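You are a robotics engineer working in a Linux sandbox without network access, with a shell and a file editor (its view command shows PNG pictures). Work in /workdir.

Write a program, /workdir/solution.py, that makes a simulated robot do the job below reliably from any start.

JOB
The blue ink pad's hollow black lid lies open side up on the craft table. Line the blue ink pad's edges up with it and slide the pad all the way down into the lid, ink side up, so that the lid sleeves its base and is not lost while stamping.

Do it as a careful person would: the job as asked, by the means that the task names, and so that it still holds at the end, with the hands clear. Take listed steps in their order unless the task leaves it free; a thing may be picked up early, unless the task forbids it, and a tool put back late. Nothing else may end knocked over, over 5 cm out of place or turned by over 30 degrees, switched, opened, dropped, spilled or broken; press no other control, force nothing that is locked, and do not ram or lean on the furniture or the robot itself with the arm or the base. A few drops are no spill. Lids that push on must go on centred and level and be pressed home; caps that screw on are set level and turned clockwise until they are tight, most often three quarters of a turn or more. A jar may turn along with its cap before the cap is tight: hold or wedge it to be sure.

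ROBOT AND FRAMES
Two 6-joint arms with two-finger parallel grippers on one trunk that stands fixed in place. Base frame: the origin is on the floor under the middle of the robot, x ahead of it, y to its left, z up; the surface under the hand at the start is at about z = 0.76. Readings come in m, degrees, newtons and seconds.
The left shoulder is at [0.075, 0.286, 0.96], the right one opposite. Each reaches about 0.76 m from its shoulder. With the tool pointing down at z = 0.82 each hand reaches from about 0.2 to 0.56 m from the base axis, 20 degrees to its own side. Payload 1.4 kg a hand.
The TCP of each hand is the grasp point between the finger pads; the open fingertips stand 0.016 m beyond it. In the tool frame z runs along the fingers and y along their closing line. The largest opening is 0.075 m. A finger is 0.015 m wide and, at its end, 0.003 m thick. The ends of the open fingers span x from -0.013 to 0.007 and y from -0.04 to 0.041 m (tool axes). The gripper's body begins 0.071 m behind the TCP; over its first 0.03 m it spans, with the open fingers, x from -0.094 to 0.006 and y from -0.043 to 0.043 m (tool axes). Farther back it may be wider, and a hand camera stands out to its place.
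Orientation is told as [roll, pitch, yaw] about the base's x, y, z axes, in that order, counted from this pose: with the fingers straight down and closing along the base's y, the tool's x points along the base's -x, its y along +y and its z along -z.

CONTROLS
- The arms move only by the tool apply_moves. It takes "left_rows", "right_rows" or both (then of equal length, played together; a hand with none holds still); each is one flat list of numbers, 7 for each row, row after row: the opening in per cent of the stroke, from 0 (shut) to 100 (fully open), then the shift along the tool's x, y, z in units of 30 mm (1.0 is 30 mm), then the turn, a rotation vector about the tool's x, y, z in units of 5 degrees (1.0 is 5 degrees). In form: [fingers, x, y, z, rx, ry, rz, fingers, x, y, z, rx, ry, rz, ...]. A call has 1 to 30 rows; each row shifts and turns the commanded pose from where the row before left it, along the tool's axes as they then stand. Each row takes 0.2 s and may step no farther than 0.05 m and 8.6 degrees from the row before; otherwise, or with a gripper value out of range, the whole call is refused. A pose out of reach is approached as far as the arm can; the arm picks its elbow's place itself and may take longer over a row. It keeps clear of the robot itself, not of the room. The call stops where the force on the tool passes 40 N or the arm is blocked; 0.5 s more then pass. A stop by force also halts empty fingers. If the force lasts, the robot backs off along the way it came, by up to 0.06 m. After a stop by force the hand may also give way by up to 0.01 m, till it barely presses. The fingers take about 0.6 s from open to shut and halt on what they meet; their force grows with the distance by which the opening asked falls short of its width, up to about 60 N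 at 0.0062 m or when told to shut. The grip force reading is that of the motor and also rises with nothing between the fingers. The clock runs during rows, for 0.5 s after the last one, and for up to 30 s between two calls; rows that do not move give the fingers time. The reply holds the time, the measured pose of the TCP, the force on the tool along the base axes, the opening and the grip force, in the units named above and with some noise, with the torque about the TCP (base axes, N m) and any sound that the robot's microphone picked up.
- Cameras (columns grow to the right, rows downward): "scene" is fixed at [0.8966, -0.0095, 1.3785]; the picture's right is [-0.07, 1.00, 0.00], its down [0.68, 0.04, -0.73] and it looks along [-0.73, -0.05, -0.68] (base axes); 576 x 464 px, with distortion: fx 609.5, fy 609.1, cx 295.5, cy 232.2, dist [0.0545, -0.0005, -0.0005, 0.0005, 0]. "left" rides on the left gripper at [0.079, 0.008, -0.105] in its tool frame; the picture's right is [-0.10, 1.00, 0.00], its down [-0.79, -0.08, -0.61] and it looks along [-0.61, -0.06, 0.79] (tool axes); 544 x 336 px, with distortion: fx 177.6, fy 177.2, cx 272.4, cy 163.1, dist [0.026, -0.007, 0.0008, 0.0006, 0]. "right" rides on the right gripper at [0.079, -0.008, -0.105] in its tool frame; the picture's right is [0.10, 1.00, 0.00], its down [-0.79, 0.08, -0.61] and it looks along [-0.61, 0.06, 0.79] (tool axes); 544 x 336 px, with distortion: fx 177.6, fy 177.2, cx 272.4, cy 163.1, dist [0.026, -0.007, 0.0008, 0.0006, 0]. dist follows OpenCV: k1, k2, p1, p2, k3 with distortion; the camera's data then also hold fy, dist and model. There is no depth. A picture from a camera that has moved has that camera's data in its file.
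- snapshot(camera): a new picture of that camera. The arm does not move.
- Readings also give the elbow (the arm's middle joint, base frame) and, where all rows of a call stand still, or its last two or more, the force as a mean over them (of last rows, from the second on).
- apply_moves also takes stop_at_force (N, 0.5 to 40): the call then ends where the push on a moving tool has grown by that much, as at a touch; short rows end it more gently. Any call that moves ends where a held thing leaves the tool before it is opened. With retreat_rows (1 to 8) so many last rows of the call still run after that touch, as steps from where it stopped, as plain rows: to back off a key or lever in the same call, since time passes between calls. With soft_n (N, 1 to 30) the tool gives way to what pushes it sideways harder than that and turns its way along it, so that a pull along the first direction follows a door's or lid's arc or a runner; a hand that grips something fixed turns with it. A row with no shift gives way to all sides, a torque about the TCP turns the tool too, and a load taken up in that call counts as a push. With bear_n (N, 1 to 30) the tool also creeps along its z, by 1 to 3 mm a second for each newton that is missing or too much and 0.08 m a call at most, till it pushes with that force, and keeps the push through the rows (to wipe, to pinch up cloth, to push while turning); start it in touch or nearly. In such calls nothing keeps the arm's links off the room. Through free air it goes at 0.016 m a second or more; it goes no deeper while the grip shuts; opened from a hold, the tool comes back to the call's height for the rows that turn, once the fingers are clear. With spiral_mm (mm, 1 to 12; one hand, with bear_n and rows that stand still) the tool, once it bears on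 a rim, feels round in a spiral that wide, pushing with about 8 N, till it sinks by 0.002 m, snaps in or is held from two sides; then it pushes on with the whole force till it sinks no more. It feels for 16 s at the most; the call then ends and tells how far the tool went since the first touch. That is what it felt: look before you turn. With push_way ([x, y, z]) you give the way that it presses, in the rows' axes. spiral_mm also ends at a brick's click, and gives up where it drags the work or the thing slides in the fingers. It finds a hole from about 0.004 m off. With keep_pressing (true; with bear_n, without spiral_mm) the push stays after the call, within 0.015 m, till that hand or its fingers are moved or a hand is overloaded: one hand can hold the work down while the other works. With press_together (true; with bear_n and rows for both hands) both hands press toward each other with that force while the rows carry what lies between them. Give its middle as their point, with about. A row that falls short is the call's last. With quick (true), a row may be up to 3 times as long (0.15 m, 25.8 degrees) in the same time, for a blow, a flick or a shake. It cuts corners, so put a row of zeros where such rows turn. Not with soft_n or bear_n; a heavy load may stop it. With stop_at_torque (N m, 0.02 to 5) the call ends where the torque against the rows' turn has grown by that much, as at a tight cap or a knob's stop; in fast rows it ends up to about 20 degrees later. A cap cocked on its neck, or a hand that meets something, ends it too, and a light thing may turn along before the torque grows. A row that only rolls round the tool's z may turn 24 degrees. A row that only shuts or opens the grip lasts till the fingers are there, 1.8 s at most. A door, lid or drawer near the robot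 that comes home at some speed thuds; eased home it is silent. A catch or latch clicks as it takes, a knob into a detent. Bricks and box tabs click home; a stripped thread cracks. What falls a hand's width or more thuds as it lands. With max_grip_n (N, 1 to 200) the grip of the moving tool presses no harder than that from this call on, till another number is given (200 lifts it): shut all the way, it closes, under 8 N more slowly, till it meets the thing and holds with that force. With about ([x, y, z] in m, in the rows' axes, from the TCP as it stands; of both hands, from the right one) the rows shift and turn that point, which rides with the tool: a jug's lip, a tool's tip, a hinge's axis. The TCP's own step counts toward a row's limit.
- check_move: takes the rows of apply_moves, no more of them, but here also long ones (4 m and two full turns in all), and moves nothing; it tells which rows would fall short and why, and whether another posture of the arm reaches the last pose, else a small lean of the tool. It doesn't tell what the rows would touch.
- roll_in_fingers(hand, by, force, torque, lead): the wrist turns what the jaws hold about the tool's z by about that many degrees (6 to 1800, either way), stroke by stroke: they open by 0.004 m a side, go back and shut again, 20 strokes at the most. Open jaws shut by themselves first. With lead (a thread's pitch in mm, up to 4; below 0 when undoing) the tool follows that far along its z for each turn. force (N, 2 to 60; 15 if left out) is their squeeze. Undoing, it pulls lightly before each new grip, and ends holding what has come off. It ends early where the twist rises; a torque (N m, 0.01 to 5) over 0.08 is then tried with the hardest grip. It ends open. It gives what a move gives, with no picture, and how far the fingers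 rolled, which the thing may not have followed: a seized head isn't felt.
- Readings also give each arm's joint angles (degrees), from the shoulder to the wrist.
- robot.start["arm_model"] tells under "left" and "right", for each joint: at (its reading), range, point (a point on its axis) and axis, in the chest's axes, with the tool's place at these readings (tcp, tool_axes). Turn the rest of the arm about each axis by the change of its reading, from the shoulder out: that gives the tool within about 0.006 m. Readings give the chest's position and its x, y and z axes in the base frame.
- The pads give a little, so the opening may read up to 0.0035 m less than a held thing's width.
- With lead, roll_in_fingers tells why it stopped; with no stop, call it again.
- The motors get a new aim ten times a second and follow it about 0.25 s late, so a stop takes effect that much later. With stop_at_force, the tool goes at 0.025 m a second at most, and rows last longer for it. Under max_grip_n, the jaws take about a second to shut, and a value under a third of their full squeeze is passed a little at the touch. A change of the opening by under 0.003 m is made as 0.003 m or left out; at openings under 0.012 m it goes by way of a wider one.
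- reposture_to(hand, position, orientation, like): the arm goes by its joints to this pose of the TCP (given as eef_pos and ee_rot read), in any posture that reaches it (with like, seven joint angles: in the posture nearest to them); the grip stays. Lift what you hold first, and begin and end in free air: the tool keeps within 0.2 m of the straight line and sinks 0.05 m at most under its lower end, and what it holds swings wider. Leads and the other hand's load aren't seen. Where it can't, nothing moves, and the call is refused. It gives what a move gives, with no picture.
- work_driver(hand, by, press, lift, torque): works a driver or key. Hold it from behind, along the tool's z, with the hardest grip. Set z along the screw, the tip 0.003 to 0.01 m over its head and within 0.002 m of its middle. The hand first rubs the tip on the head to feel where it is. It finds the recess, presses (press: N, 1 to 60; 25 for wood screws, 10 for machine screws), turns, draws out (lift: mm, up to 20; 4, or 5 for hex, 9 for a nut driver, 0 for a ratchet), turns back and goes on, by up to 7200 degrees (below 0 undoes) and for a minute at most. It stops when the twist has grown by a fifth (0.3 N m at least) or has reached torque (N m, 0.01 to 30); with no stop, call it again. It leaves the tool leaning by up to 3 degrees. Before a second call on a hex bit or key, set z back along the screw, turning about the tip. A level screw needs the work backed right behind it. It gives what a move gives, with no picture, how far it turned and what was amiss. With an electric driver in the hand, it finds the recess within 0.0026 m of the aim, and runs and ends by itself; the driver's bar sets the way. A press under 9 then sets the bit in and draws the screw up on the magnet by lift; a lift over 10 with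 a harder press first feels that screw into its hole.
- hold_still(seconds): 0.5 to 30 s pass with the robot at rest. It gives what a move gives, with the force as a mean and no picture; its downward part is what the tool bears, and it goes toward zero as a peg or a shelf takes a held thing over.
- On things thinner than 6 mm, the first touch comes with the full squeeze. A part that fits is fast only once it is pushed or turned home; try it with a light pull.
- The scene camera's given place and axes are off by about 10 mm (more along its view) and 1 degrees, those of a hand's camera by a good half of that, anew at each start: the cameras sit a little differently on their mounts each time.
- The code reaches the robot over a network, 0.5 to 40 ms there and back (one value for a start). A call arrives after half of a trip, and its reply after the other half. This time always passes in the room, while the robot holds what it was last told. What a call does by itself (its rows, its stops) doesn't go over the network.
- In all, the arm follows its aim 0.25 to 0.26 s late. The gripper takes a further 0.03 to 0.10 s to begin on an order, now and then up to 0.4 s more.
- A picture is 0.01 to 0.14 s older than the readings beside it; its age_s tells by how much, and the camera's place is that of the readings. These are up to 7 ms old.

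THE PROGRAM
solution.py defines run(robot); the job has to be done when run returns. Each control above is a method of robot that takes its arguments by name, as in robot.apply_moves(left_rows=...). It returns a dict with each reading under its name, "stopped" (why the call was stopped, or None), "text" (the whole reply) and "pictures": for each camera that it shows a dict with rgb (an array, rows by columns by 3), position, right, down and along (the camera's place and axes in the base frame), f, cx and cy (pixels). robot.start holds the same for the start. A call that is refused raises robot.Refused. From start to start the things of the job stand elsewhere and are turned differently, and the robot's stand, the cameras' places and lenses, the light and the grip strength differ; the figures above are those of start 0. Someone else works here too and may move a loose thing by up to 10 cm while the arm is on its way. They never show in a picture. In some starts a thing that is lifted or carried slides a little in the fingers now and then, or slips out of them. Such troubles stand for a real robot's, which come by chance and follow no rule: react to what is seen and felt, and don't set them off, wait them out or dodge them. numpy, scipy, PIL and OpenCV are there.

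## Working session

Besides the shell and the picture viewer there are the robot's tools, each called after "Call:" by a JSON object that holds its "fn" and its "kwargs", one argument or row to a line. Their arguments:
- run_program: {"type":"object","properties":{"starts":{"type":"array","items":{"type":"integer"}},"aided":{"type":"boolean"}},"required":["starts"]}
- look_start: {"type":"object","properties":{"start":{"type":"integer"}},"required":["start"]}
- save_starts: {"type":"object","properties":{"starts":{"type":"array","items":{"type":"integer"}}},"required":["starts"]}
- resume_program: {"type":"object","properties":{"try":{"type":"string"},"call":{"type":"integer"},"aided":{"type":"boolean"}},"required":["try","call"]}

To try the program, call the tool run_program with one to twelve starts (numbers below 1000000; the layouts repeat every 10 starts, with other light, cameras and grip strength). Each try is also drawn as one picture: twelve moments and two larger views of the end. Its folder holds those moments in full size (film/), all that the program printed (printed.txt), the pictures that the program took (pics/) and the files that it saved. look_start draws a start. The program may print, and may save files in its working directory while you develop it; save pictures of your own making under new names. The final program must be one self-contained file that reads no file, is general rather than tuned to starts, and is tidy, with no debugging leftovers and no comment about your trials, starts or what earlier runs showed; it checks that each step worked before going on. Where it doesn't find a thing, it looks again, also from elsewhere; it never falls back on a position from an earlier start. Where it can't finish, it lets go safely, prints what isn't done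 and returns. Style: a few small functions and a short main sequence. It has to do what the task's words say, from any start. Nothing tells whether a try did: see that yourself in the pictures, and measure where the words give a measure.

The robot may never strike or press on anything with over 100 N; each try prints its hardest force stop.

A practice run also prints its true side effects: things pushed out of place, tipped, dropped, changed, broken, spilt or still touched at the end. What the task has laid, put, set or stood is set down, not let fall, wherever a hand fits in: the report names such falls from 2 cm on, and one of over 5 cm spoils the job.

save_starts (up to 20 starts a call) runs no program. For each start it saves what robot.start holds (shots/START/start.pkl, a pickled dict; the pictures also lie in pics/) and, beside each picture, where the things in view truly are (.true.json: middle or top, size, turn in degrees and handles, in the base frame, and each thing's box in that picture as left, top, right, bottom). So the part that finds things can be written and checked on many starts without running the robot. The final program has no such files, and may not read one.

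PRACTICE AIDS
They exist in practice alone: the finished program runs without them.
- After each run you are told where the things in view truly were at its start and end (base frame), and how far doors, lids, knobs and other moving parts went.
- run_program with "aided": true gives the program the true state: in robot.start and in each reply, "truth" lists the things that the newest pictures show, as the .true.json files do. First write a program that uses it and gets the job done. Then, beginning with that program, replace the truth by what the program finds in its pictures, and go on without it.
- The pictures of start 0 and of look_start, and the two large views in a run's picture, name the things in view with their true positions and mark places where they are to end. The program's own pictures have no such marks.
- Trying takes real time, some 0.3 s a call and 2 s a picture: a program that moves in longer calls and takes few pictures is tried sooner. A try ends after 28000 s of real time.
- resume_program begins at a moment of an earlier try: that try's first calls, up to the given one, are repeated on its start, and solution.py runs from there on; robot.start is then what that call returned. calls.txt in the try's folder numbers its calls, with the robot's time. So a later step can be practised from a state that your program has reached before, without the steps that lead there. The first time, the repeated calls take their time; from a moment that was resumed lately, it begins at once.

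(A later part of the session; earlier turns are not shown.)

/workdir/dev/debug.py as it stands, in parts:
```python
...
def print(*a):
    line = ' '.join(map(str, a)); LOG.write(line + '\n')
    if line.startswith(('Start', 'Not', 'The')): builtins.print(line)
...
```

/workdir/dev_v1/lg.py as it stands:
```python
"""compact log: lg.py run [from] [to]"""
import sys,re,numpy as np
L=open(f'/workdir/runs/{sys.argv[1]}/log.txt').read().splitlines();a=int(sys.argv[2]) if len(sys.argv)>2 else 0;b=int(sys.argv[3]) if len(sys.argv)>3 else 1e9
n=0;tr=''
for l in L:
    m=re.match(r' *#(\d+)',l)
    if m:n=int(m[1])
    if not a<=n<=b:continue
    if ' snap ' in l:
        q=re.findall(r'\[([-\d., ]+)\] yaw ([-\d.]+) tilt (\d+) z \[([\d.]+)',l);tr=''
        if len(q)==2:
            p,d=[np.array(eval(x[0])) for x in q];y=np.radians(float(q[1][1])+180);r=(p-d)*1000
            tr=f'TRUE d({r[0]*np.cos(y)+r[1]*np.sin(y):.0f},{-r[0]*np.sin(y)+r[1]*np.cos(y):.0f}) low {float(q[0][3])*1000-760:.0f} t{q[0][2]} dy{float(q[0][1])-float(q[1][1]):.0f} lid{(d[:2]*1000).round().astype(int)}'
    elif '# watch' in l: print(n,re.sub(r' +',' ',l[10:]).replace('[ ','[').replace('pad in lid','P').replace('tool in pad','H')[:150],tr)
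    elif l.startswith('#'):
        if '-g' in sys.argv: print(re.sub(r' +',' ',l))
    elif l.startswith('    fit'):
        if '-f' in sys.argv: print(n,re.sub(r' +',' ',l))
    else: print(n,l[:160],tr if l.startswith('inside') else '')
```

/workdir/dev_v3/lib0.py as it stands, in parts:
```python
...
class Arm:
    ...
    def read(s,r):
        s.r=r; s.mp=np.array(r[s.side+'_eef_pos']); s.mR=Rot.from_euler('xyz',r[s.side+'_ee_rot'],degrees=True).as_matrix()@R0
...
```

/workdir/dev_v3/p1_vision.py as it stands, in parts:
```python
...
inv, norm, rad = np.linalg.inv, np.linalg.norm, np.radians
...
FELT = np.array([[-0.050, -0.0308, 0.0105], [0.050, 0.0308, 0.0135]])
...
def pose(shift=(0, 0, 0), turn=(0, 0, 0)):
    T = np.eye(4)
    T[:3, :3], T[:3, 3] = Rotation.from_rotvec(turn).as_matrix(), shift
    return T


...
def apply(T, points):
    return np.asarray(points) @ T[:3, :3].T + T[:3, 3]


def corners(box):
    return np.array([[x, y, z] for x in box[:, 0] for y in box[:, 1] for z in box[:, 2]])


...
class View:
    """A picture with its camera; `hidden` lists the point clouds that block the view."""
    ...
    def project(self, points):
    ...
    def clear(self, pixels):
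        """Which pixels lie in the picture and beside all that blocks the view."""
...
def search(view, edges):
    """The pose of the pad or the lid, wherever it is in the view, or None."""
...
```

```bash
cd /workdir; python3 dev/lg.py 016_start1 0 110 -f | grep -v "fit pad\|fit finger" | cut -c1-170 | tail -60; python3 dev/lg.py 016_start49 | cut -c1-170 | head -50
```

```text
73  fit lid_edges r14 n 17 share 0.15 moved [-17.3 22.8 0.1] [-0.1 -0.1 -3.6]
76  fit lid_edges r14 n 142 share 0.66 moved [ 2.6 -16.7 19.5] [ -5. 4.2 -31.3]
79  fit lid_edges r14 n 167 share 0.81 moved [ 7.5 -7.7 -1.4] [-2.6 -0.8 8.2]
79  fit lid_edges r14 n 126 share 0.49 moved [ 0.6 1.8 -0.5] [1.2 0.1 0.4]
79  fit lid_edges r14 n 69 share 0.31 moved [ 1.2 -25. -1.3] [-1.1 0.4 0.9]
79  fit lid_edges r14 n 97 share 0.52 moved [ 26.3 9.6 -32.6] [ 4. 1.2 -12.6]
79 choose False right [629.  -35.7 751.6] [ -2.5  -5.7 167.1] [629.  -35.7 751.6] [ -2.5  -5.7 167.1] [-11.3   0.  -19.8] [ 68.9  -0.  166.3] 
82  fit lid_edges r4 n 15 share 0.14 moved [ 7.8 1.6 -3.2] [ 0.3 -0.2 -1.9]
82  fit lid_edges r10 n 18 share 0.14 moved [6.2 3.4 2.4] [ 1.5 1.3 -1.9]
82  fit lid_edges r20 n 29 share 0.30 moved [12.6 6. 6.6] [ 0.4 0.5 -2.7]
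82  fit lid_edges r4 n 15 share 0.14 moved [ 7.8 1.6 -3.2] [ 0.3 -0.2 -1.9]
82  fit lid_edges r10 n 18 share 0.14 moved [6.2 3.4 2.4] [ 1.5 1.3 -1.9]
82  fit lid_edges r20 n 29 share 0.30 moved [12.6 6. 6.6] [ 0.4 0.5 -2.7]
82  fit lid_edges r4 n 15 share 0.14 moved [ 7.1 1.2 -2.9] [ 0.3 -0.2 -1.9]
82  fit lid_edges r10 n 10 share 0.11 moved [-1.8 1.8 1.4] [ 0.3 0.1 -0.3]
82  fit lid_edges r20 n 23 share 0.18 moved [15.4 5.9 8.1] [ 1. 1.5 -3.1]
82 Starting over: the lid is not where it was. 
82 grip 100 0.075 0.2 
84  fit lid_edges r14 n 23 share 0.21 moved [1. 0.1 0.4] [ 0.1 0. -7.5]
84  fit lid_edges r14 n 5 share 0.10 moved [-0.7 3.8 -0.8] [-0.3 0.5 2.1]
88  fit lid_edges r14 n 69 share 0.27 moved [ 1.8 -13.4 19.5] [ 0.1 1.2 -2.1]
88  fit lid_edges r14 n 87 share 0.74 moved [ 6.4 0.8 -3.5] [ 0.2 -0.1 6.3]
88  fit lid_edges r14 n 88 share 0.39 moved [-2.6 -0.1 8. ] [-1.7 1. -0. ]
88  fit lid_edges r14 n 55 share 0.21 moved [ 1.6 -20.4 -7.1] [-0.4 0.4 -0.4]
91  fit lid_edges r14 n 106 share 0.61 moved [-16. 4.7 -0.6] [ -1. 1.6 -23.6]
91  fit lid_edges r14 n 95 share 0.83 moved [ 5.1 -21.2 21.7] [ -1.4 1. -13.9]
91  fit lid_edges r14 n 75 share 0.35 moved [-16.6 5.5 4.8] [-0.1 0.1 -1.8]
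91  fit lid_edges r14 n 75 share 0.29 moved [-26. 0.8 10. ] [-0.2 0.3 -1.7]
94  fit lid_edges r14 n 33 share 0.30 moved [-10.4 -2.2 5.7] [-0.1 0.4 6.8]
94  fit lid_edges r14 n 182 share 0.71 moved [ -1.1 -42.7 3.9] [-2. -0.3 0.4]
94  fit lid_edges r14 n 123 share 0.48 moved [ 0.3 1.6 -1.1] [ 0.2 -0. 0.3]
94  fit lid_edges r14 n 182 share 0.71 moved [ -0.2 -11.5 3.8] [-2. -0.3 0.4]
97  fit lid_edges r14 n 117 share 0.69 moved [ 5.9 10.4 -2.6] [ 0.6 0.3 -9.2]
97  fit lid_edges r14 n 89 share 0.62 moved [-5.9 0.6 -0.1] [-0.1 0.7 5.5]
97  fit lid_edges r14 n 113 share 0.44 moved [-40.1 27.8 -31.7] [-9.7 -0.4 -2.2]
97  fit lid_edges r14 n 75 share 0.46 moved [-26.3 0.3 8.8] [-0.2 0.3 -1.9]
100  fit lid_edges r14 n 65 share 0.25 moved [-20.2 -6.2 8.2] [ 0.3 -0.2 17.1]
100  fit lid_edges r14 n 45 share 0.18 moved [-16.6 18.8 3.7] [ 1.9 0.1 35.9]
100  fit lid_edges r14 n 31 share 0.22 moved [-0. -3.5 1. ] [ -0. -0.6 -13.1]
100  fit lid_edges r14 n 90 share 0.61 moved [ 8. -24. 5.2] [-0.3 -1.9 8.4]
103  fit lid_edges r14 n 136 share 0.62 moved [ 1.5 -15.3 19. ] [ -2.6 2.7 -30.8]
106  fit lid_edges r14 n 125 share 0.49 moved [ 0.6 1.7 -0.6] [0.9 0.1 0.4]
106  fit lid_edges r14 n 68 share 0.30 moved [ 1.5 -27.4 -1.2] [-1.1 0.5 1.2]
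106  fit lid_edges r14 n 166 share 0.80 moved [ 7.1 -7.4 0. ] [-2.7 -0.1 8. ]
106  fit lid_edges r14 n 100 share 0.52 moved [ 23. 6.2 -31.2] [ 4.1 1.1 -12.5]
106 choose False right [615.1 -40.8 761. ] [ -2.   -5.3 166. ] [615.1 -40.8 761. ] [ -2.   -5.3 166. ] [-11.3   0.  -19.8] [ 68.9  -0.  166.3] 
108  fit lid_edges r4 n 17 share 0.18 moved [9.9 2.6 2.6] [ 2.3 2.5 -1.2]
108  fit lid_edges r10 n 10 share 0.10 moved [1.4 3.8 2.1] [ 0.1 0. -1.4]
108  fit lid_edges r20 n 11 share 0.08 moved [3. 3.5 2.3] [ 0.3 0.4 -1.3]
108  fit lid_edges r4 n 17 share 0.18 moved [9.9 2.6 2.6] [ 2.3 2.5 -1.2]
108  fit lid_edges r10 n 10 share 0.10 moved [1.4 3.8 2.1] [ 0.1 0. -1.4]
108  fit lid_edges r20 n 11 share 0.08 moved [3. 3.5 2.3] [ 0.3 0.4 -1.3]
108  fit lid_edges r4 n 12 share 0.13 moved [ 7.3 0.9 -2.9] [ 0.3 0.1 -1.2]
108  fit lid_edges r10 n 11 share 0.09 moved [3. 3.4 3.5] [ 0.4 0.7 -1.4]
108  fit lid_edges r20 n 10 share 0.07 moved [1.6 3.5 3.1] [ 0.4 0.4 -1.5]
108 Starting over: the lid is not where it was. 
108 grip 100 0.075 0.1 
110  fit lid_edges r14 n 83 share 1.00 moved [-3. 7.5 -2.2] [-0.6 -1.2 5.4]
110  fit lid_edges r14 n 8 share 0.16 moved [ 5.5 -1.1 -0.3] [ 0.1 -0.6 -5.5]
110  fit lid_edges r14 n 93 share 0.36 moved [ 0.5 -3.3 12.5] [ 0.7 1. -30.3]
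3 choose True left [538.5  82.4 753.6] [   0.8   -0.1 -134.7] [658.8 175.5 755.3] [   1.1   -0.4 -104.6] [  0.   0. -21.] [0. 0. 0.] 
7 Starting over: the pad is not where it was. 
7 grip 100 0.075 0.0 
12 choose True left [516.2  54.3 762.4] [  -1.    -2.6 -136.7] [658.8 175.5 755.3] [   1.1   -0.4 -104.6] [  0.   0. -21.] [0. 0. 0.] 
14 inside False [ 153.1 -107.2   10.1] [  0.5  -2.6 -32.1] t 33.6 TRUE d(-120,92) low 0 t0 dy-30 lid[636 156]
14 choose True left [515.9  52.8 761.4] [  -0.9   -1.4 -136.7] [658.5 174.  755.4] [   1.4    0.6 -104.7] [  0.   0. -21.] [0. 0. 0.] 
16 inside False [ 153.1 -107.2   10.1] [  0.5  -2.6 -32.1] t 34.8 TRUE d(-120,92) low 0 t0 dy-30 lid[636 156]
19 Starting over: the pad is not where it was. 
19 grip 100 0.075 0.0 
25 choose True left [472.5 106.7 760.5] [-3.  -0.1 40.4] [658.8 175.5 755.3] [-0.3 -1.  75.4] [  0.   0. -21.] [0. 0. 0.] 
27 inside False [-113.5  162.8    8.6] [ -1.8   2.5 -34.9] t 54.0 TRUE d(-83,150) low 0 t0 dy-33 lid[636 156]
27 choose True left [469.5 106.6 761.3] [   0.7   -4.1 -139.8] [656.1 174.5 757.6] [   1.5   -0.7 -104.9] [  0.   0. -21.] [0. 0. 0.] 
31 inside False [ 113.5 -162.8    8.6] [  1.8  -2.5 -34.9] t 64.9 TRUE d(-83,150) low 0 t0 dy-33 lid[636 156]
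43 grip 0 0.0672 35.3 
50 Starting over: the lid is not to be seen. 
55 grip 100 0.075 0.0 
62 choose True left [470.7 105.4 762. ] [-2.3  0.7 40.2] [658.8 175.5 755.3] [-0.3 -1.  75.4] [  0.   0. -21.] [0. 0. 0.] 
65 inside False [-115.1  164.2   10.1] [ -0.8   2.7 -35.1] t 112.8 TRUE d(-81,149) low 0 t0 dy-33 lid[636 156]
65 choose True left [470.2 107.5 761.8] [-1.2 -0.2 40.3] [658.2 177.9 758.3] [ 0.5 -2.2 75.4] [  0.   0. -21.] [0. 0. 0.] 
67 inside False [-115.1  164.2   10.1] [ -0.8   2.7 -35.1] t 114.2 TRUE d(-81,149) low 0 t0 dy-33 lid[636 156]
84 grip 0 0.0672 35.3 
89 True gaps [29. -69.] depth -16.7 lean 0 P [28.5 73.8 40.1] [-20. -1.8 1.4] H [-0.8 0.3 -21.8] [-0. -0.2 -0.2] TRUE d(28,75) low 27 t20 dy2 lid[636 156]
92 True gaps [7.1 -39.9] depth -14.0 lean 0 P [5.7 43.4 38.1] [-17.3 -4. 0.4] H [-0.7 0.4 -21.8] [-0. -0.2 -0.3] TRUE d(5,45) low 25 t17 dy1 lid[636 156]
94 True gaps [4.8 -14.6] depth -9.1 lean 0 P [3.4 17.8 32.6] [-16.9 -3.5 0.2] H [-0.8 0.1 -22. ] [-0. -0.1 -0.2] TRUE d(2,19) low 20 t17 dy1 lid[636 156]
96 True gaps [2.3 1.2] depth -8.2 lean 0 P [0.8 1.5 30.9] [-15.8 -3.3 -0. ] H [-0.8 0.4 -21.8] [-0. -0.1 -0.2] TRUE d(-1,2) low 18 t16 dy0 lid[636 156]
98 True gaps [2.4 4.6] depth -4.6 lean 0 P [0.9 -1.7 27.8] [-16.4 -3.5 -0. ] H [-0.9 0.2 -21.8] [-0. -0.1 -0.2] TRUE d(0,-1) low 14 t16 dy1 lid[636 156]
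98 BAD release (8, 8, -8) 
106 True gaps [9.8 -6.4] depth -1.2 lean 0 P [3.1 1.4 21.9] [-15.7 -0. -8.5] H [-0.5 0.6 -21.3] [0.1 -2.4 -0.1] TRUE d(3,4) low 12 t15 dy-8 lid[637 155]
114 True gaps [12. -1.8] depth -7.5 lean 0 P [5.5 -2.8 29. ] [-16.6 -0.4 -8.2] H [0.1 0.2 -21.5] [0.1 -4.2 -0.1] TRUE d(5,-2) low 17 t16 dy-8 lid[637 155]
114 grip 100 0.075 0.1 
117 choose False left [653.5 152.1 782.2] [-2.  -1.8 64.4] [642.  148.8 764. ] [-1.2 -1.4 73.6] [  0.1  11.  -20. ] [ 34.3 -34.6  85.2] 
120 Starting over: the lid is not where it was. 
120 grip 100 0.075 0.0 
142 choose False left [709.7 167.8 742. ] [  2.4  -3.5 156.4] [709.7 167.8 742. ] [  2.4  -3.5 156.4] [-11.3   0.  -19.8] [ 68.9  -0.  166.3] 
144 Starting over: the lid is not where it was. 
144 grip 100 0.075 0.0 
167 choose False left [664.2 177.7 764.9] [ 0.1 -0.9 66.3] [664.2 177.7 764.9] [ 0.1 -0.9 66.3] [  0.   11.3 -19.8] [ 35.2 -35.2  84.9] 
169 Starting over: the lid is not where it was. 
169 grip 100 0.075 0.1 
192 choose False left [690.5 159.9 753.2] [  5.7  -3.3 155.1] [690.5 159.9 753.2] [  5.7  -3.3 155.1] [-11.3   0.  -19.8] [ 68.9  -0.  166.3] 
194 Starting over: the lid is not where it was. 
194 grip 100 0.075 0.1 
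217 choose False left [662.8  74.2 727.9] [ -0.8  -1.2 -27. ] [662.8  74.2 727.9] [ -0.8  -1.2 -27. ] [ 11.3   0.  -19.8] [  0. -45.   0.] 
219 Starting over: the pad is not where it was. 
219 grip 100 0.075 0.1 
226 choose False left [664.3 177.7 764.9] [ 0.1 -0.9 66.3] [662.8  74.2 727.9] [ -1.7   1.1 153. ] [ -0.4  11.6 -19.7] [ 36.8 -34.9  84.2] 
228 Starting over: the lid is not where it was. 
228 grip 100 0.075 0.0 
250 choose False left [684.2 161.1 757.5] [  6.8  -3.6 154.8] [684.2 161.1 757.5] [  6.8  -3.6 154.8] [-11.3   0.  -19.8] [ 68.9  -0.  166.3] 
252 Starting over: the lid is not where it was. 
```

```bash
cd /workdir; python3 dev/lg.py 016_start1 0 62 -f | grep -v "fit finger" | cut -c1-170 | tail -45; python3 dev/lg.py 016_start49 115 121 -f | cut -c1-170;  python3 dev/lg.py 016_start49 44 51 -f -g| cut -c1-170
```

```text
38  fit pad_edges r10 n 170 share 0.86 moved [-0. -0.3 -0.4] [0. 0.1 0. ]
38  fit pad_edges r20 n 170 share 0.86 moved [-0. -0.3 -0.4] [0. 0.1 0. ]
38  fit lid_edges r4 n 75 share 1.00 moved [ 0.5 -0.2 0. ] [ 0. 0. -0.1]
38  fit lid_edges r10 n 75 share 1.00 moved [ 0.5 -0.2 0. ] [ 0. 0. -0.1]
38  fit lid_edges r20 n 75 share 1.00 moved [ 0.5 -0.2 0. ] [ 0. 0. -0.1]
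38 True gaps [2.5 3.9] depth -3.3 lean 0 P [1.3 -2.3 20.4] [-6.3 -3.3 0.1] H [5.9 0. -22.1] [0.4 -19.9 -0.1] TRUE d(1,-1) low 13 t7 dy0 lid[566 -57]
38 BAD release (1, 20, 0) 
44  fit pad_edges r4 n 167 share 0.86 moved [-0.1 0.2 0.7] [ 0. -0. 0.1]
44  fit pad_edges r10 n 167 share 0.86 moved [-0.1 0.2 0.7] [ 0. -0. 0.1]
44  fit pad_edges r20 n 167 share 0.86 moved [-0.1 0.2 0.7] [ 0. -0. 0.1]
44  fit lid_edges r4 n 117 share 1.00 moved [ 0.3 0.2 -0.4] [-0.3 0.3 -0.1]
44  fit lid_edges r10 n 117 share 1.00 moved [ 0.3 0.2 -0.4] [-0.3 0.3 -0.1]
44  fit lid_edges r20 n 117 share 1.00 moved [ 0.3 0.2 -0.4] [-0.3 0.3 -0.1]
44 True gaps [-0.1 20.2] depth -4.1 lean 0 P [-1.1 -18.3 21.6] [-6.1 -3.8 0.5] H [5.7 -0.2 -21.4] [0.4 -19.9 -0. ] TRUE d(-1,-17) low 14 t7 dy1 lid[566 -57]
50  fit pad_edges r4 n 173 share 0.89 moved [ 0. -0.1 -0.2] [-0.1 0.2 -0. ]
50  fit pad_edges r10 n 173 share 0.89 moved [ 0. -0.1 -0.2] [-0.1 0.2 -0. ]
50  fit pad_edges r20 n 173 share 0.89 moved [ 0. -0.1 -0.2] [-0.1 0.2 -0. ]
50  fit lid_edges r4 n 117 share 1.00 moved [0.2 0.2 0.1] [-0.2 0.2 0.2]
50  fit lid_edges r10 n 117 share 1.00 moved [0.2 0.2 0.1] [-0.2 0.2 0.2]
50  fit lid_edges r20 n 117 share 1.00 moved [0.2 0.2 0.1] [-0.2 0.2 0.2]
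50 True gaps [1.2 20.9] depth -2.9 lean 0 P [-0.2 -19.6 20.3] [-6.1 -3.6 -0.2] H [5.8 -0.1 -21.6] [0.3 -20.1 -0.1] TRUE d(0,-20) low 13 t7 dy0 lid[565 -58]
50 grip 100 0.075 0.1 
55  fit pad_edges r14 n 213 share 1.00 moved [-14.1 -2. 11.5] [-10.5 -1.1 5.6]
55 choose False right [584.5 -57.8 771.5] [-8.7 -7.3 72.9] [567.9 -51.4 762.8] [-1.5 -1.5 75. ] [ -0.1   8.2 -21.3] [ 28.7 -28.3  86.5] 
57  fit pad_edges r4 n 212 share 0.99 moved [1.4 0.4 1.3] [-1.2 -0.3 -0.5]
57  fit pad_edges r10 n 212 share 0.99 moved [1.4 0.4 1.3] [-1.2 -0.3 -0.5]
57  fit pad_edges r20 n 212 share 0.99 moved [1.4 0.4 1.3] [-1.2 -0.3 -0.5]
57  fit lid_edges r4 n 38 share 1.00 moved [-1.4 0.2 1.2] [ 1.2 -0.1 -0.5]
57  fit lid_edges r10 n 38 share 1.00 moved [-1.4 0.2 1.2] [ 1.2 -0.1 -0.4]
57  fit lid_edges r20 n 38 share 1.00 moved [-1.4 0.2 1.2] [ 1.2 -0.1 -0.4]
57  fit lid_edges r4 n 28 share 0.41 moved [0.4 7.4 1.1] [1. 0.4 1.4]
57  fit lid_edges r10 n 20 share 0.19 moved [0.3 1.5 1.1] [ 0.8 -0. 1.3]
57  fit lid_edges r20 n 38 share 1.00 moved [ 0.3 17.6 1.2] [1.1 0.8 1.4]
57  fit lid_edges r4 n 22 share 0.21 moved [ 0.9 3.8 -2.9] [5. 0.2 2.5]
57  fit lid_edges r10 n 20 share 0.15 moved [ 1.2 0.3 -2.8] [ 4.4 -0. 3. ]
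57  fit lid_edges r20 n 39 share 0.97 moved [ 0.2 18.4 -2.5] [9. 0.8 1.4]
57 Starting over: the lid is not where it was. 
57 grip 100 0.075 0.1 
59  fit pad_edges r14 n 144 share 0.67 moved [-9.1 0.7 -8.2] [2.4 0.7 0.9]
59  fit pad_edges r14 n 146 share 0.68 moved [-7.9 -1.4 -8.4] [-4.1 1.2 2.2]
59  fit lid_edges r14 n 93 share 0.96 moved [ 1.6 14.7 3.8] [-1. -1.9 -8.4]
61  fit lid_edges r14 n 70 share 0.27 moved [ 1.8 -13.1 19.1] [ 0.1 1.2 -2.1]
61  fit lid_edges r14 n 88 share 0.75 moved [ 6.3 -0.1 -1.7] [-0.1 0.3 6.5]
61  fit lid_edges r14 n 88 share 0.39 moved [-2.6 -0.1 8.1] [-1.7 1. -0. ]
61  fit lid_edges r14 n 55 share 0.21 moved [ 1.6 -20.4 -7.1] [-0.4 0.4 -0.4]
117  fit pad_edges r14 n 214 share 1.00 moved [-20.8 5.3 22.2] [-2.4 -0.8 19.4]
117 choose False left [653.5 152.1 782.2] [-2.  -1.8 64.4] [642.  148.8 764. ] [-1.2 -1.4 73.6] [  0.1  11.  -20. ] [ 34.3 -34.6  85.2] 
120  fit pad_edges r4 n 33 share 0.15 moved [ 0.3 -0. 0.1] [ 0. -0. -0.]
120  fit pad_edges r10 n 214 share 1.00 moved [ 2.2 8.3 -4.3] [-0.6 -0.3 -0. ]
120  fit pad_edges r20 n 214 share 1.00 moved [ 2.2 8.3 -4.3] [-0.6 -0.3 -0. ]
120  fit lid_edges r4 n 1 share 0.08 moved [ 0.6 0. -0.2] [-0. -0. -0.]
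120  fit lid_edges r10 n 22 share 0.79 moved [-3.1 -0. 1.2] [-0.1 0.1 -0.2]
120  fit lid_edges r20 n 22 share 0.79 moved [-3.1 -0. 1.2] [-0.1 0.1 -0.2]
120  fit lid_edges r4 n 0 share 0.00 moved [0. 0. 0.] [0. 0. 0.]
120  fit lid_edges r10 n 0 share 0.00 moved [0. 0. 0.] [0. 0. 0.]
120  fit lid_edges r20 n 30 share 1.00 moved [-10.7 -2.5 0.4] [ 1.8 -0.6 7.3]
120  fit lid_edges r4 n 12 share 0.17 moved [ 1.9 -0.1 -0.7] [ 3. -0.1 5.6]
120  fit lid_edges r10 n 12 share 0.17 moved [ 1.9 -0.1 -0.7] [ 3. -0.1 5.6]
120  fit lid_edges r20 n 26 share 0.60 moved [-1.4 8.1 -2.4] [ 2.8 -1.6 7. ]
120 Starting over: the lid is not where it was. 
120 grip 100 0.075 0.0 
#46 t 76.6 go left [0.4718 0.1085 0.8052] x2 err [ 0.1 -0.4 -0.9] [ 0.6 -0.2 -0. ] F [-4.7, 3.2, -3.0] w 0.0672 elbow 84.6
#49 t 83.4 go left [0.5678 0.1997 0.8207] x3 err [-0. 0.6 -0.4] [-0.9 -0.1 -0. ] F [2.6, -0.4, 0.3] w 0.0672 elbow 87.7
50  fit pad_edges r4 n 161 share 0.79 moved [-0.5 1. 0.5] [-0.1 0.2 -0.2]
50  fit pad_edges r10 n 161 share 0.79 moved [-0.5 1. 0.5] [-0.1 0.2 -0.2]
50  fit pad_edges r20 n 161 share 0.79 moved [-0.5 1. 0.5] [-0.1 0.2 -0.2]
50  fit lid_edges r4 n 61 share 0.42 moved [ 7.6 -5.2 0.5] [ 0. 0.6 -2.9]
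50  fit lid_edges r10 n 67 share 0.51 moved [-0. -3.2 -1. ] [-0. 0.7 -2.7]
50  fit lid_edges r20 n 56 share 0.37 moved [-0. -3.2 -1. ] [-0. 0.7 -2.7]
50  fit lid_edges r14 n 108 share 1.00 moved [-1.6 5.4 1.1] [ -0.6 0.9 -17. ]
50 Starting over: the lid is not to be seen. 
```

```bash
cd /workdir; python3 dev/ov.py 016_start1 55,57,59,82 2 full; cp v.png m0.png; python3 dev/ov.py 016_start49 50,117,120,144 2 full; cp v.png m1.png
```

```text
(no output)
```

View /workdir/m0.png

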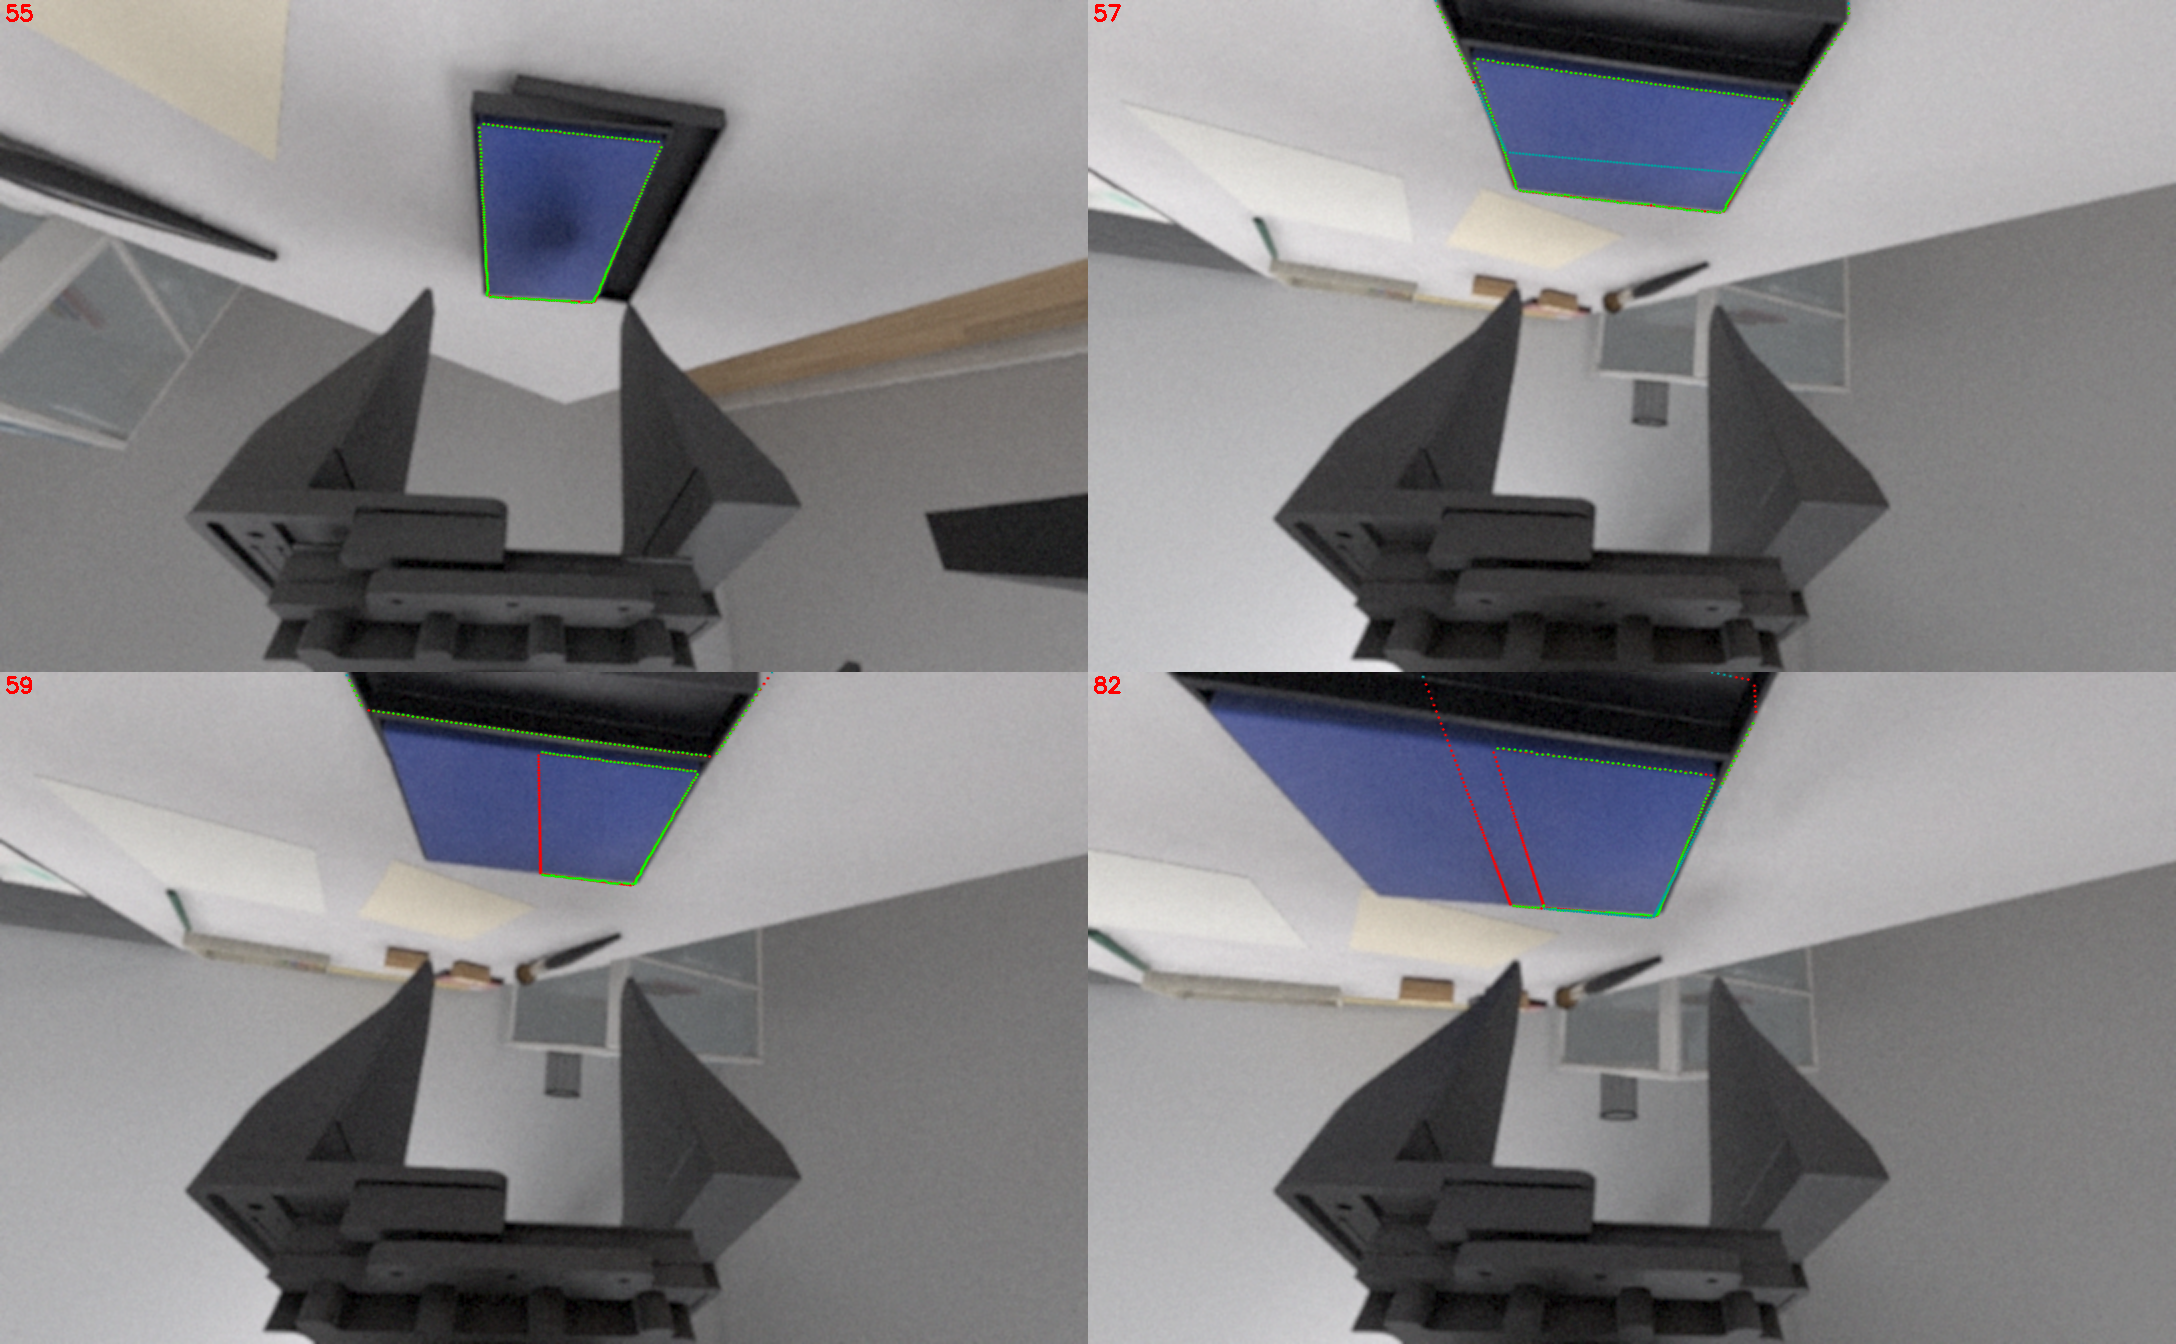

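View /workdir/m1.png

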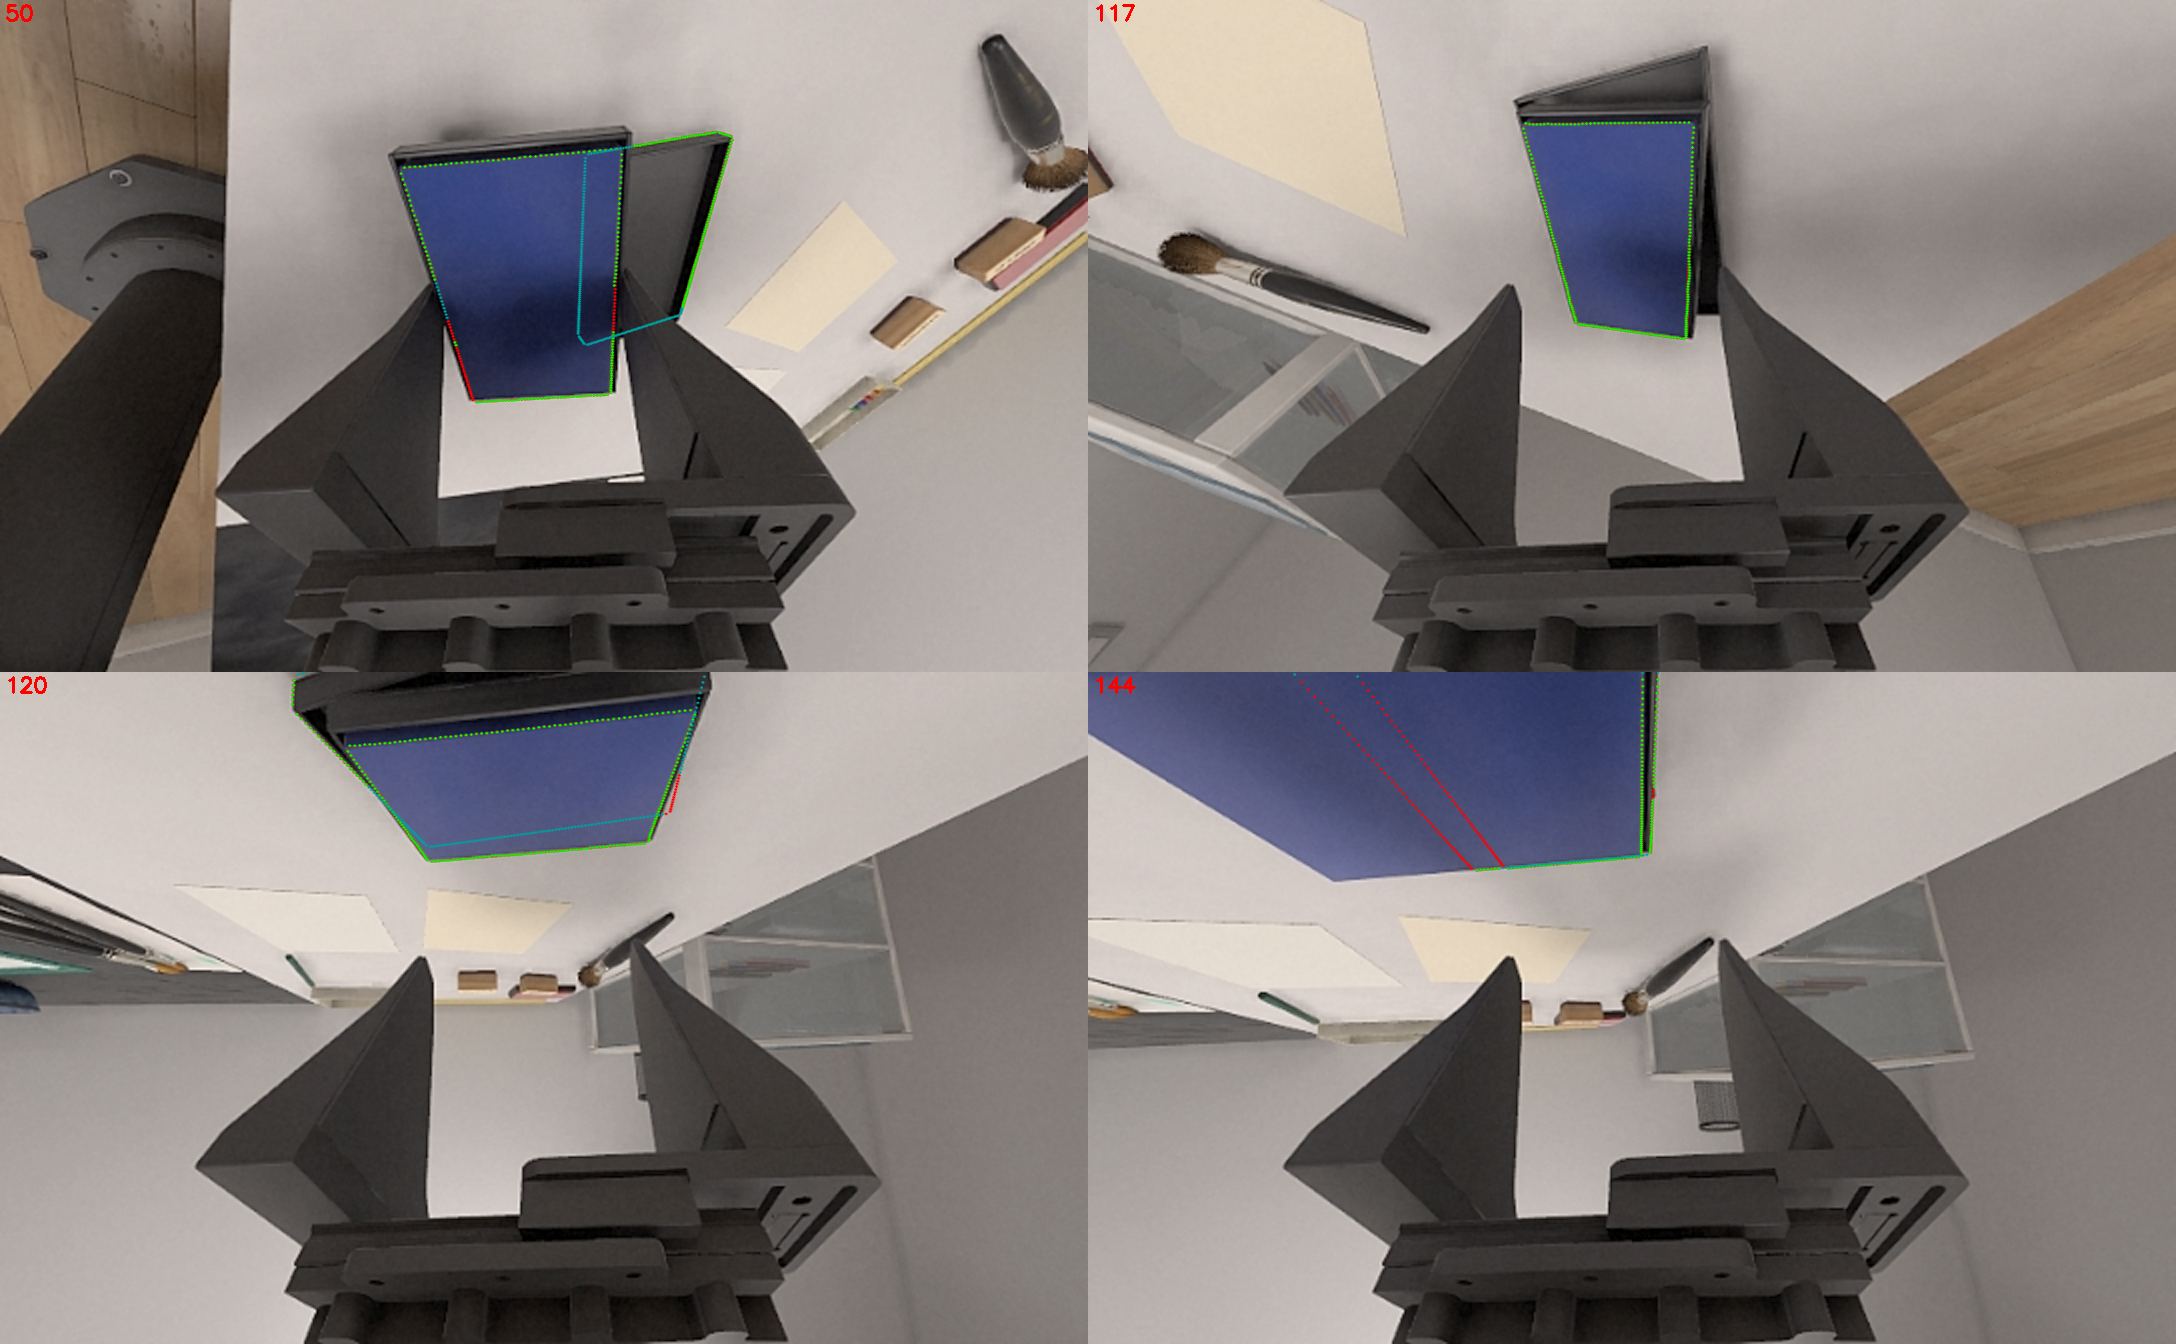

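```bash
cd /workdir/dev; cat > t9.py <<'E'
"""collect search candidates on recorded pictures"""
import sys,pickle,re,glob
from multiprocessing import Pool
exec(open('/workdir/dev/p1_vision.py').read())
def items():
    out=[]
    for d in sorted(glob.glob('/workdir/runs/01[3-9]_*')+glob.glob('/workdir/runs/0[2-9]*_*')):
        try: F=pickle.load(open(d+'/fits.pkl','rb'))
        except Exception: continue
        tr={}
        for l in open(d+'/log.txt'):
            if ' snap ' in l:
                n=int(re.match(r' *#(\d+)',l)[1]);tr[n]={k:(np.array(eval(c)),float(y),l.split()[2]) for k,c,y in re.findall(r'(ink pad lid|ink pad): \[([-\d., ]+)\] yaw ([-\d.]+)',l)}
        seen=set();cnt=0
        for f in F:
            if f['reach']==14 and f['edges']!='finger_edges' and (f['n'],f['edges']) not in seen and f['n']<200:
                seen.add((f['n'],f['edges']));out.append((d[-11:],f['n'],f['edges'],f['picture'],f['pose'],f['hidden'],tr.get(f['n'],{})))
        for f in F:   # first look at the lid with the pad in hand
            if f['edges']=='lid_edges' and abs(f['doubt'][0]-0.015)<1e-9 and abs(f['doubt'][2]-0.008)<1e-9 and (f['n'],f['edges']) not in seen:
                seen.add((f['n'],f['edges']));out.append((d[-11:],f['n'],f['edges'],f['picture'],f['pose'],f['hidden'],tr.get(f['n'],{})))
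    return out
def mk(it):
    v=View(it[3]);v.pose=it[4];v.eye=v.pose[:3,3];v.hidden=it[5];return v
def right(it,T):
    t=it[6].get('ink pad' if it[2]=='pad_edges' else 'ink pad lid')
    if t is None: return False
    dy=(np.degrees(np.arctan2(T[1,0],T[0,0]))-t[1]+90)%180-90
    return norm(T[:2,3]-t[0][:2])<0.04 and abs(dy)<9
def work(it):
    T=search(mk(it),globals()[it[2]])
    return it[0],it[1],it[2],it[3]['rgb'].shape[0]>400,None if T is None else right(it,T),LOGF[:] if not LOGF.clear else None
def cands(it):
    global fit
    log=[]
    def spy(view,edges,g,d,reach=4):
        T,a,s=_fit(view,edges,g,d,reach)
        face=view.project(apply(T,corners(FELT)[1::2]*[.5,.5,1]))
        col=[view.picture['rgb'][int(v),int(u)]+10. for u,v in face[view.clear(face)]]
        r,g_,b=np.median(col,axis=0) if col else (0,0,0)
        log.append((a,round(s,2),bool(right(it,T)),bool(col) and (b>1.4*r)==(edges is pad_edges) and r<1.4*g_,len(col)));return T,a,s
    fit=spy
    T=search(mk(it),globals()[it[2]])
    return it[0],it[1],it[2],it[3]['rgb'].shape[0]>400,None if T is None else bool(right(it,T)),log
_fit=fit
if __name__=='__main__':
    I=items();print(len(I))
    with Pool(2) as p: R=p.map(cands,I,chunksize=4)
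    pickle.dump(R,open('/workdir/dev/t9.pkl','wb'))
    from collections import Counter
    print(sorted(Counter((r[2],r[3],str(r[4])) for r in R).items()))
    for e in('pad_edges','lid_edges'):
        for sc in(True,False):
            C=[(c,r[0],r[1]) for r in R if r[2]==e and r[3]==sc for c in r[5] if c[3]]
            print(e,'scene' if sc else 'hand')
            print('  right, worst',sorted({(round(c[0]*c[1]**3),c[0],c[1]) for c,*_ in C if c[2]})[:14])
            print('  wrong, best',sorted([(round(c[0]*c[1]**3),c[0],c[1],a,b) for c,a,b in C if not c[2]])[::-1][:10])
E
time python3 t9.py | sed 's/np.float64//g'
```

```text
277
[(('lid_edges', False, 'False'), 2), (('lid_edges', False, 'None'), 97), (('lid_edges', False, 'True'), 25), (('lid_edges', True, 'None'), 11), (('lid_edges', True, 'True'), 32), (('pad_edges', False, 'False'), 9), (('pad_edges', False, 'None'), 8), (('pad_edges', False, 'True'), 61), (('pad_edges', True, 'True'), 32)]
pad_edges scene
  right, worst [(168, 202, (0.94)), (189, 207, (0.97)), (205, 211, (0.99)), (206, 212, (0.99)), (213, 213, (1.0)), (214, 214, (1.0))]
  wrong, best []
pad_edges hand
  right, worst [(6, 84, (0.42)), (41, 97, (0.75)), (62, 117, (0.81)), (92, 173, (0.81)), (106, 106, (1.0)), (128, 132, (0.99)), (130, 130, (1.0)), (131, 135, (0.99)), (142, 146, (0.99)), (153, 197, (0.92)), (156, 156, (1.0)), (156, 161, (0.99)), (159, 159, (1.0)), (172, 188, (0.97))]
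  wrong, best [(51, 150, (0.7), '016_start49', 171), (49, 148, (0.69), '016_start49', 122), (49, 148, (0.69), '016_start49', 122), (48, 147, (0.69), '016_start49', 196), (48, 147, (0.69), '016_start49', 171), (48, 147, (0.69), '/016_start1', 187), (48, 147, (0.69), '/016_start1', 161), (46, 146, (0.68), '/016_start1', 59), (46, 145, (0.68), '/016_start1', 135), (46, 145, (0.68), '/016_start1', 110)]
lid_edges scene
  right, worst [(1, 55, (0.21)), (147, 223, (0.87)), (168, 231, (0.9)), (207, 242, (0.95)), (244, 244, (1.0)), (251, 251, (1.0)), (256, 256, (1.0))]
  wrong, best [(40, 90, (0.76), '/016_start1', 164), (38, 89, (0.75), '/016_start1', 139), (37, 88, (0.75), '/016_start1', 61), (35, 87, (0.74), '/016_start1', 191), (35, 87, (0.74), '/016_start1', 113), (35, 87, (0.74), '/016_start1', 88), (14, 124, (0.48), '016_start49', 174), (14, 123, (0.48), '016_start49', 199), (14, 123, (0.48), '016_start49', 149), (14, 123, (0.48), '016_start49', 124)]
lid_edges hand
  right, worst [(0, 23, (0.21)), (2, 38, (0.37)), (2, 41, (0.35)), (25, 109, (0.61)), (26, 113, (0.61)), (44, 128, (0.7)), (52, 101, (0.8)), (62, 173, (0.71)), (100, 168, (0.84)), (107, 168, (0.86)), (108, 108, (1.0)), (112, 159, (0.89)), (115, 163, (0.89)), (118, 151, (0.92))]
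  wrong, best [(140, 220, (0.86), '016_start59', 103), (82, 96, (0.95), '013_start26', 86), (82, 93, (0.96), '/016_start1', 59), (65, 143, (0.77), '016_start39', 112), (55, 96, (0.83), '013_start26', 89), (47, 103, (0.77), '013_start26', 86), (45, 121, (0.72), '016_start49', 59), (44, 118, (0.72), '/016_start4', 59), (42, 93, (0.77), '014_start20', 70), (41, 100, (0.74), '013_start26', 86)]
real	3m16.971s
user	6m26.156s
sys	0m0.820s
```

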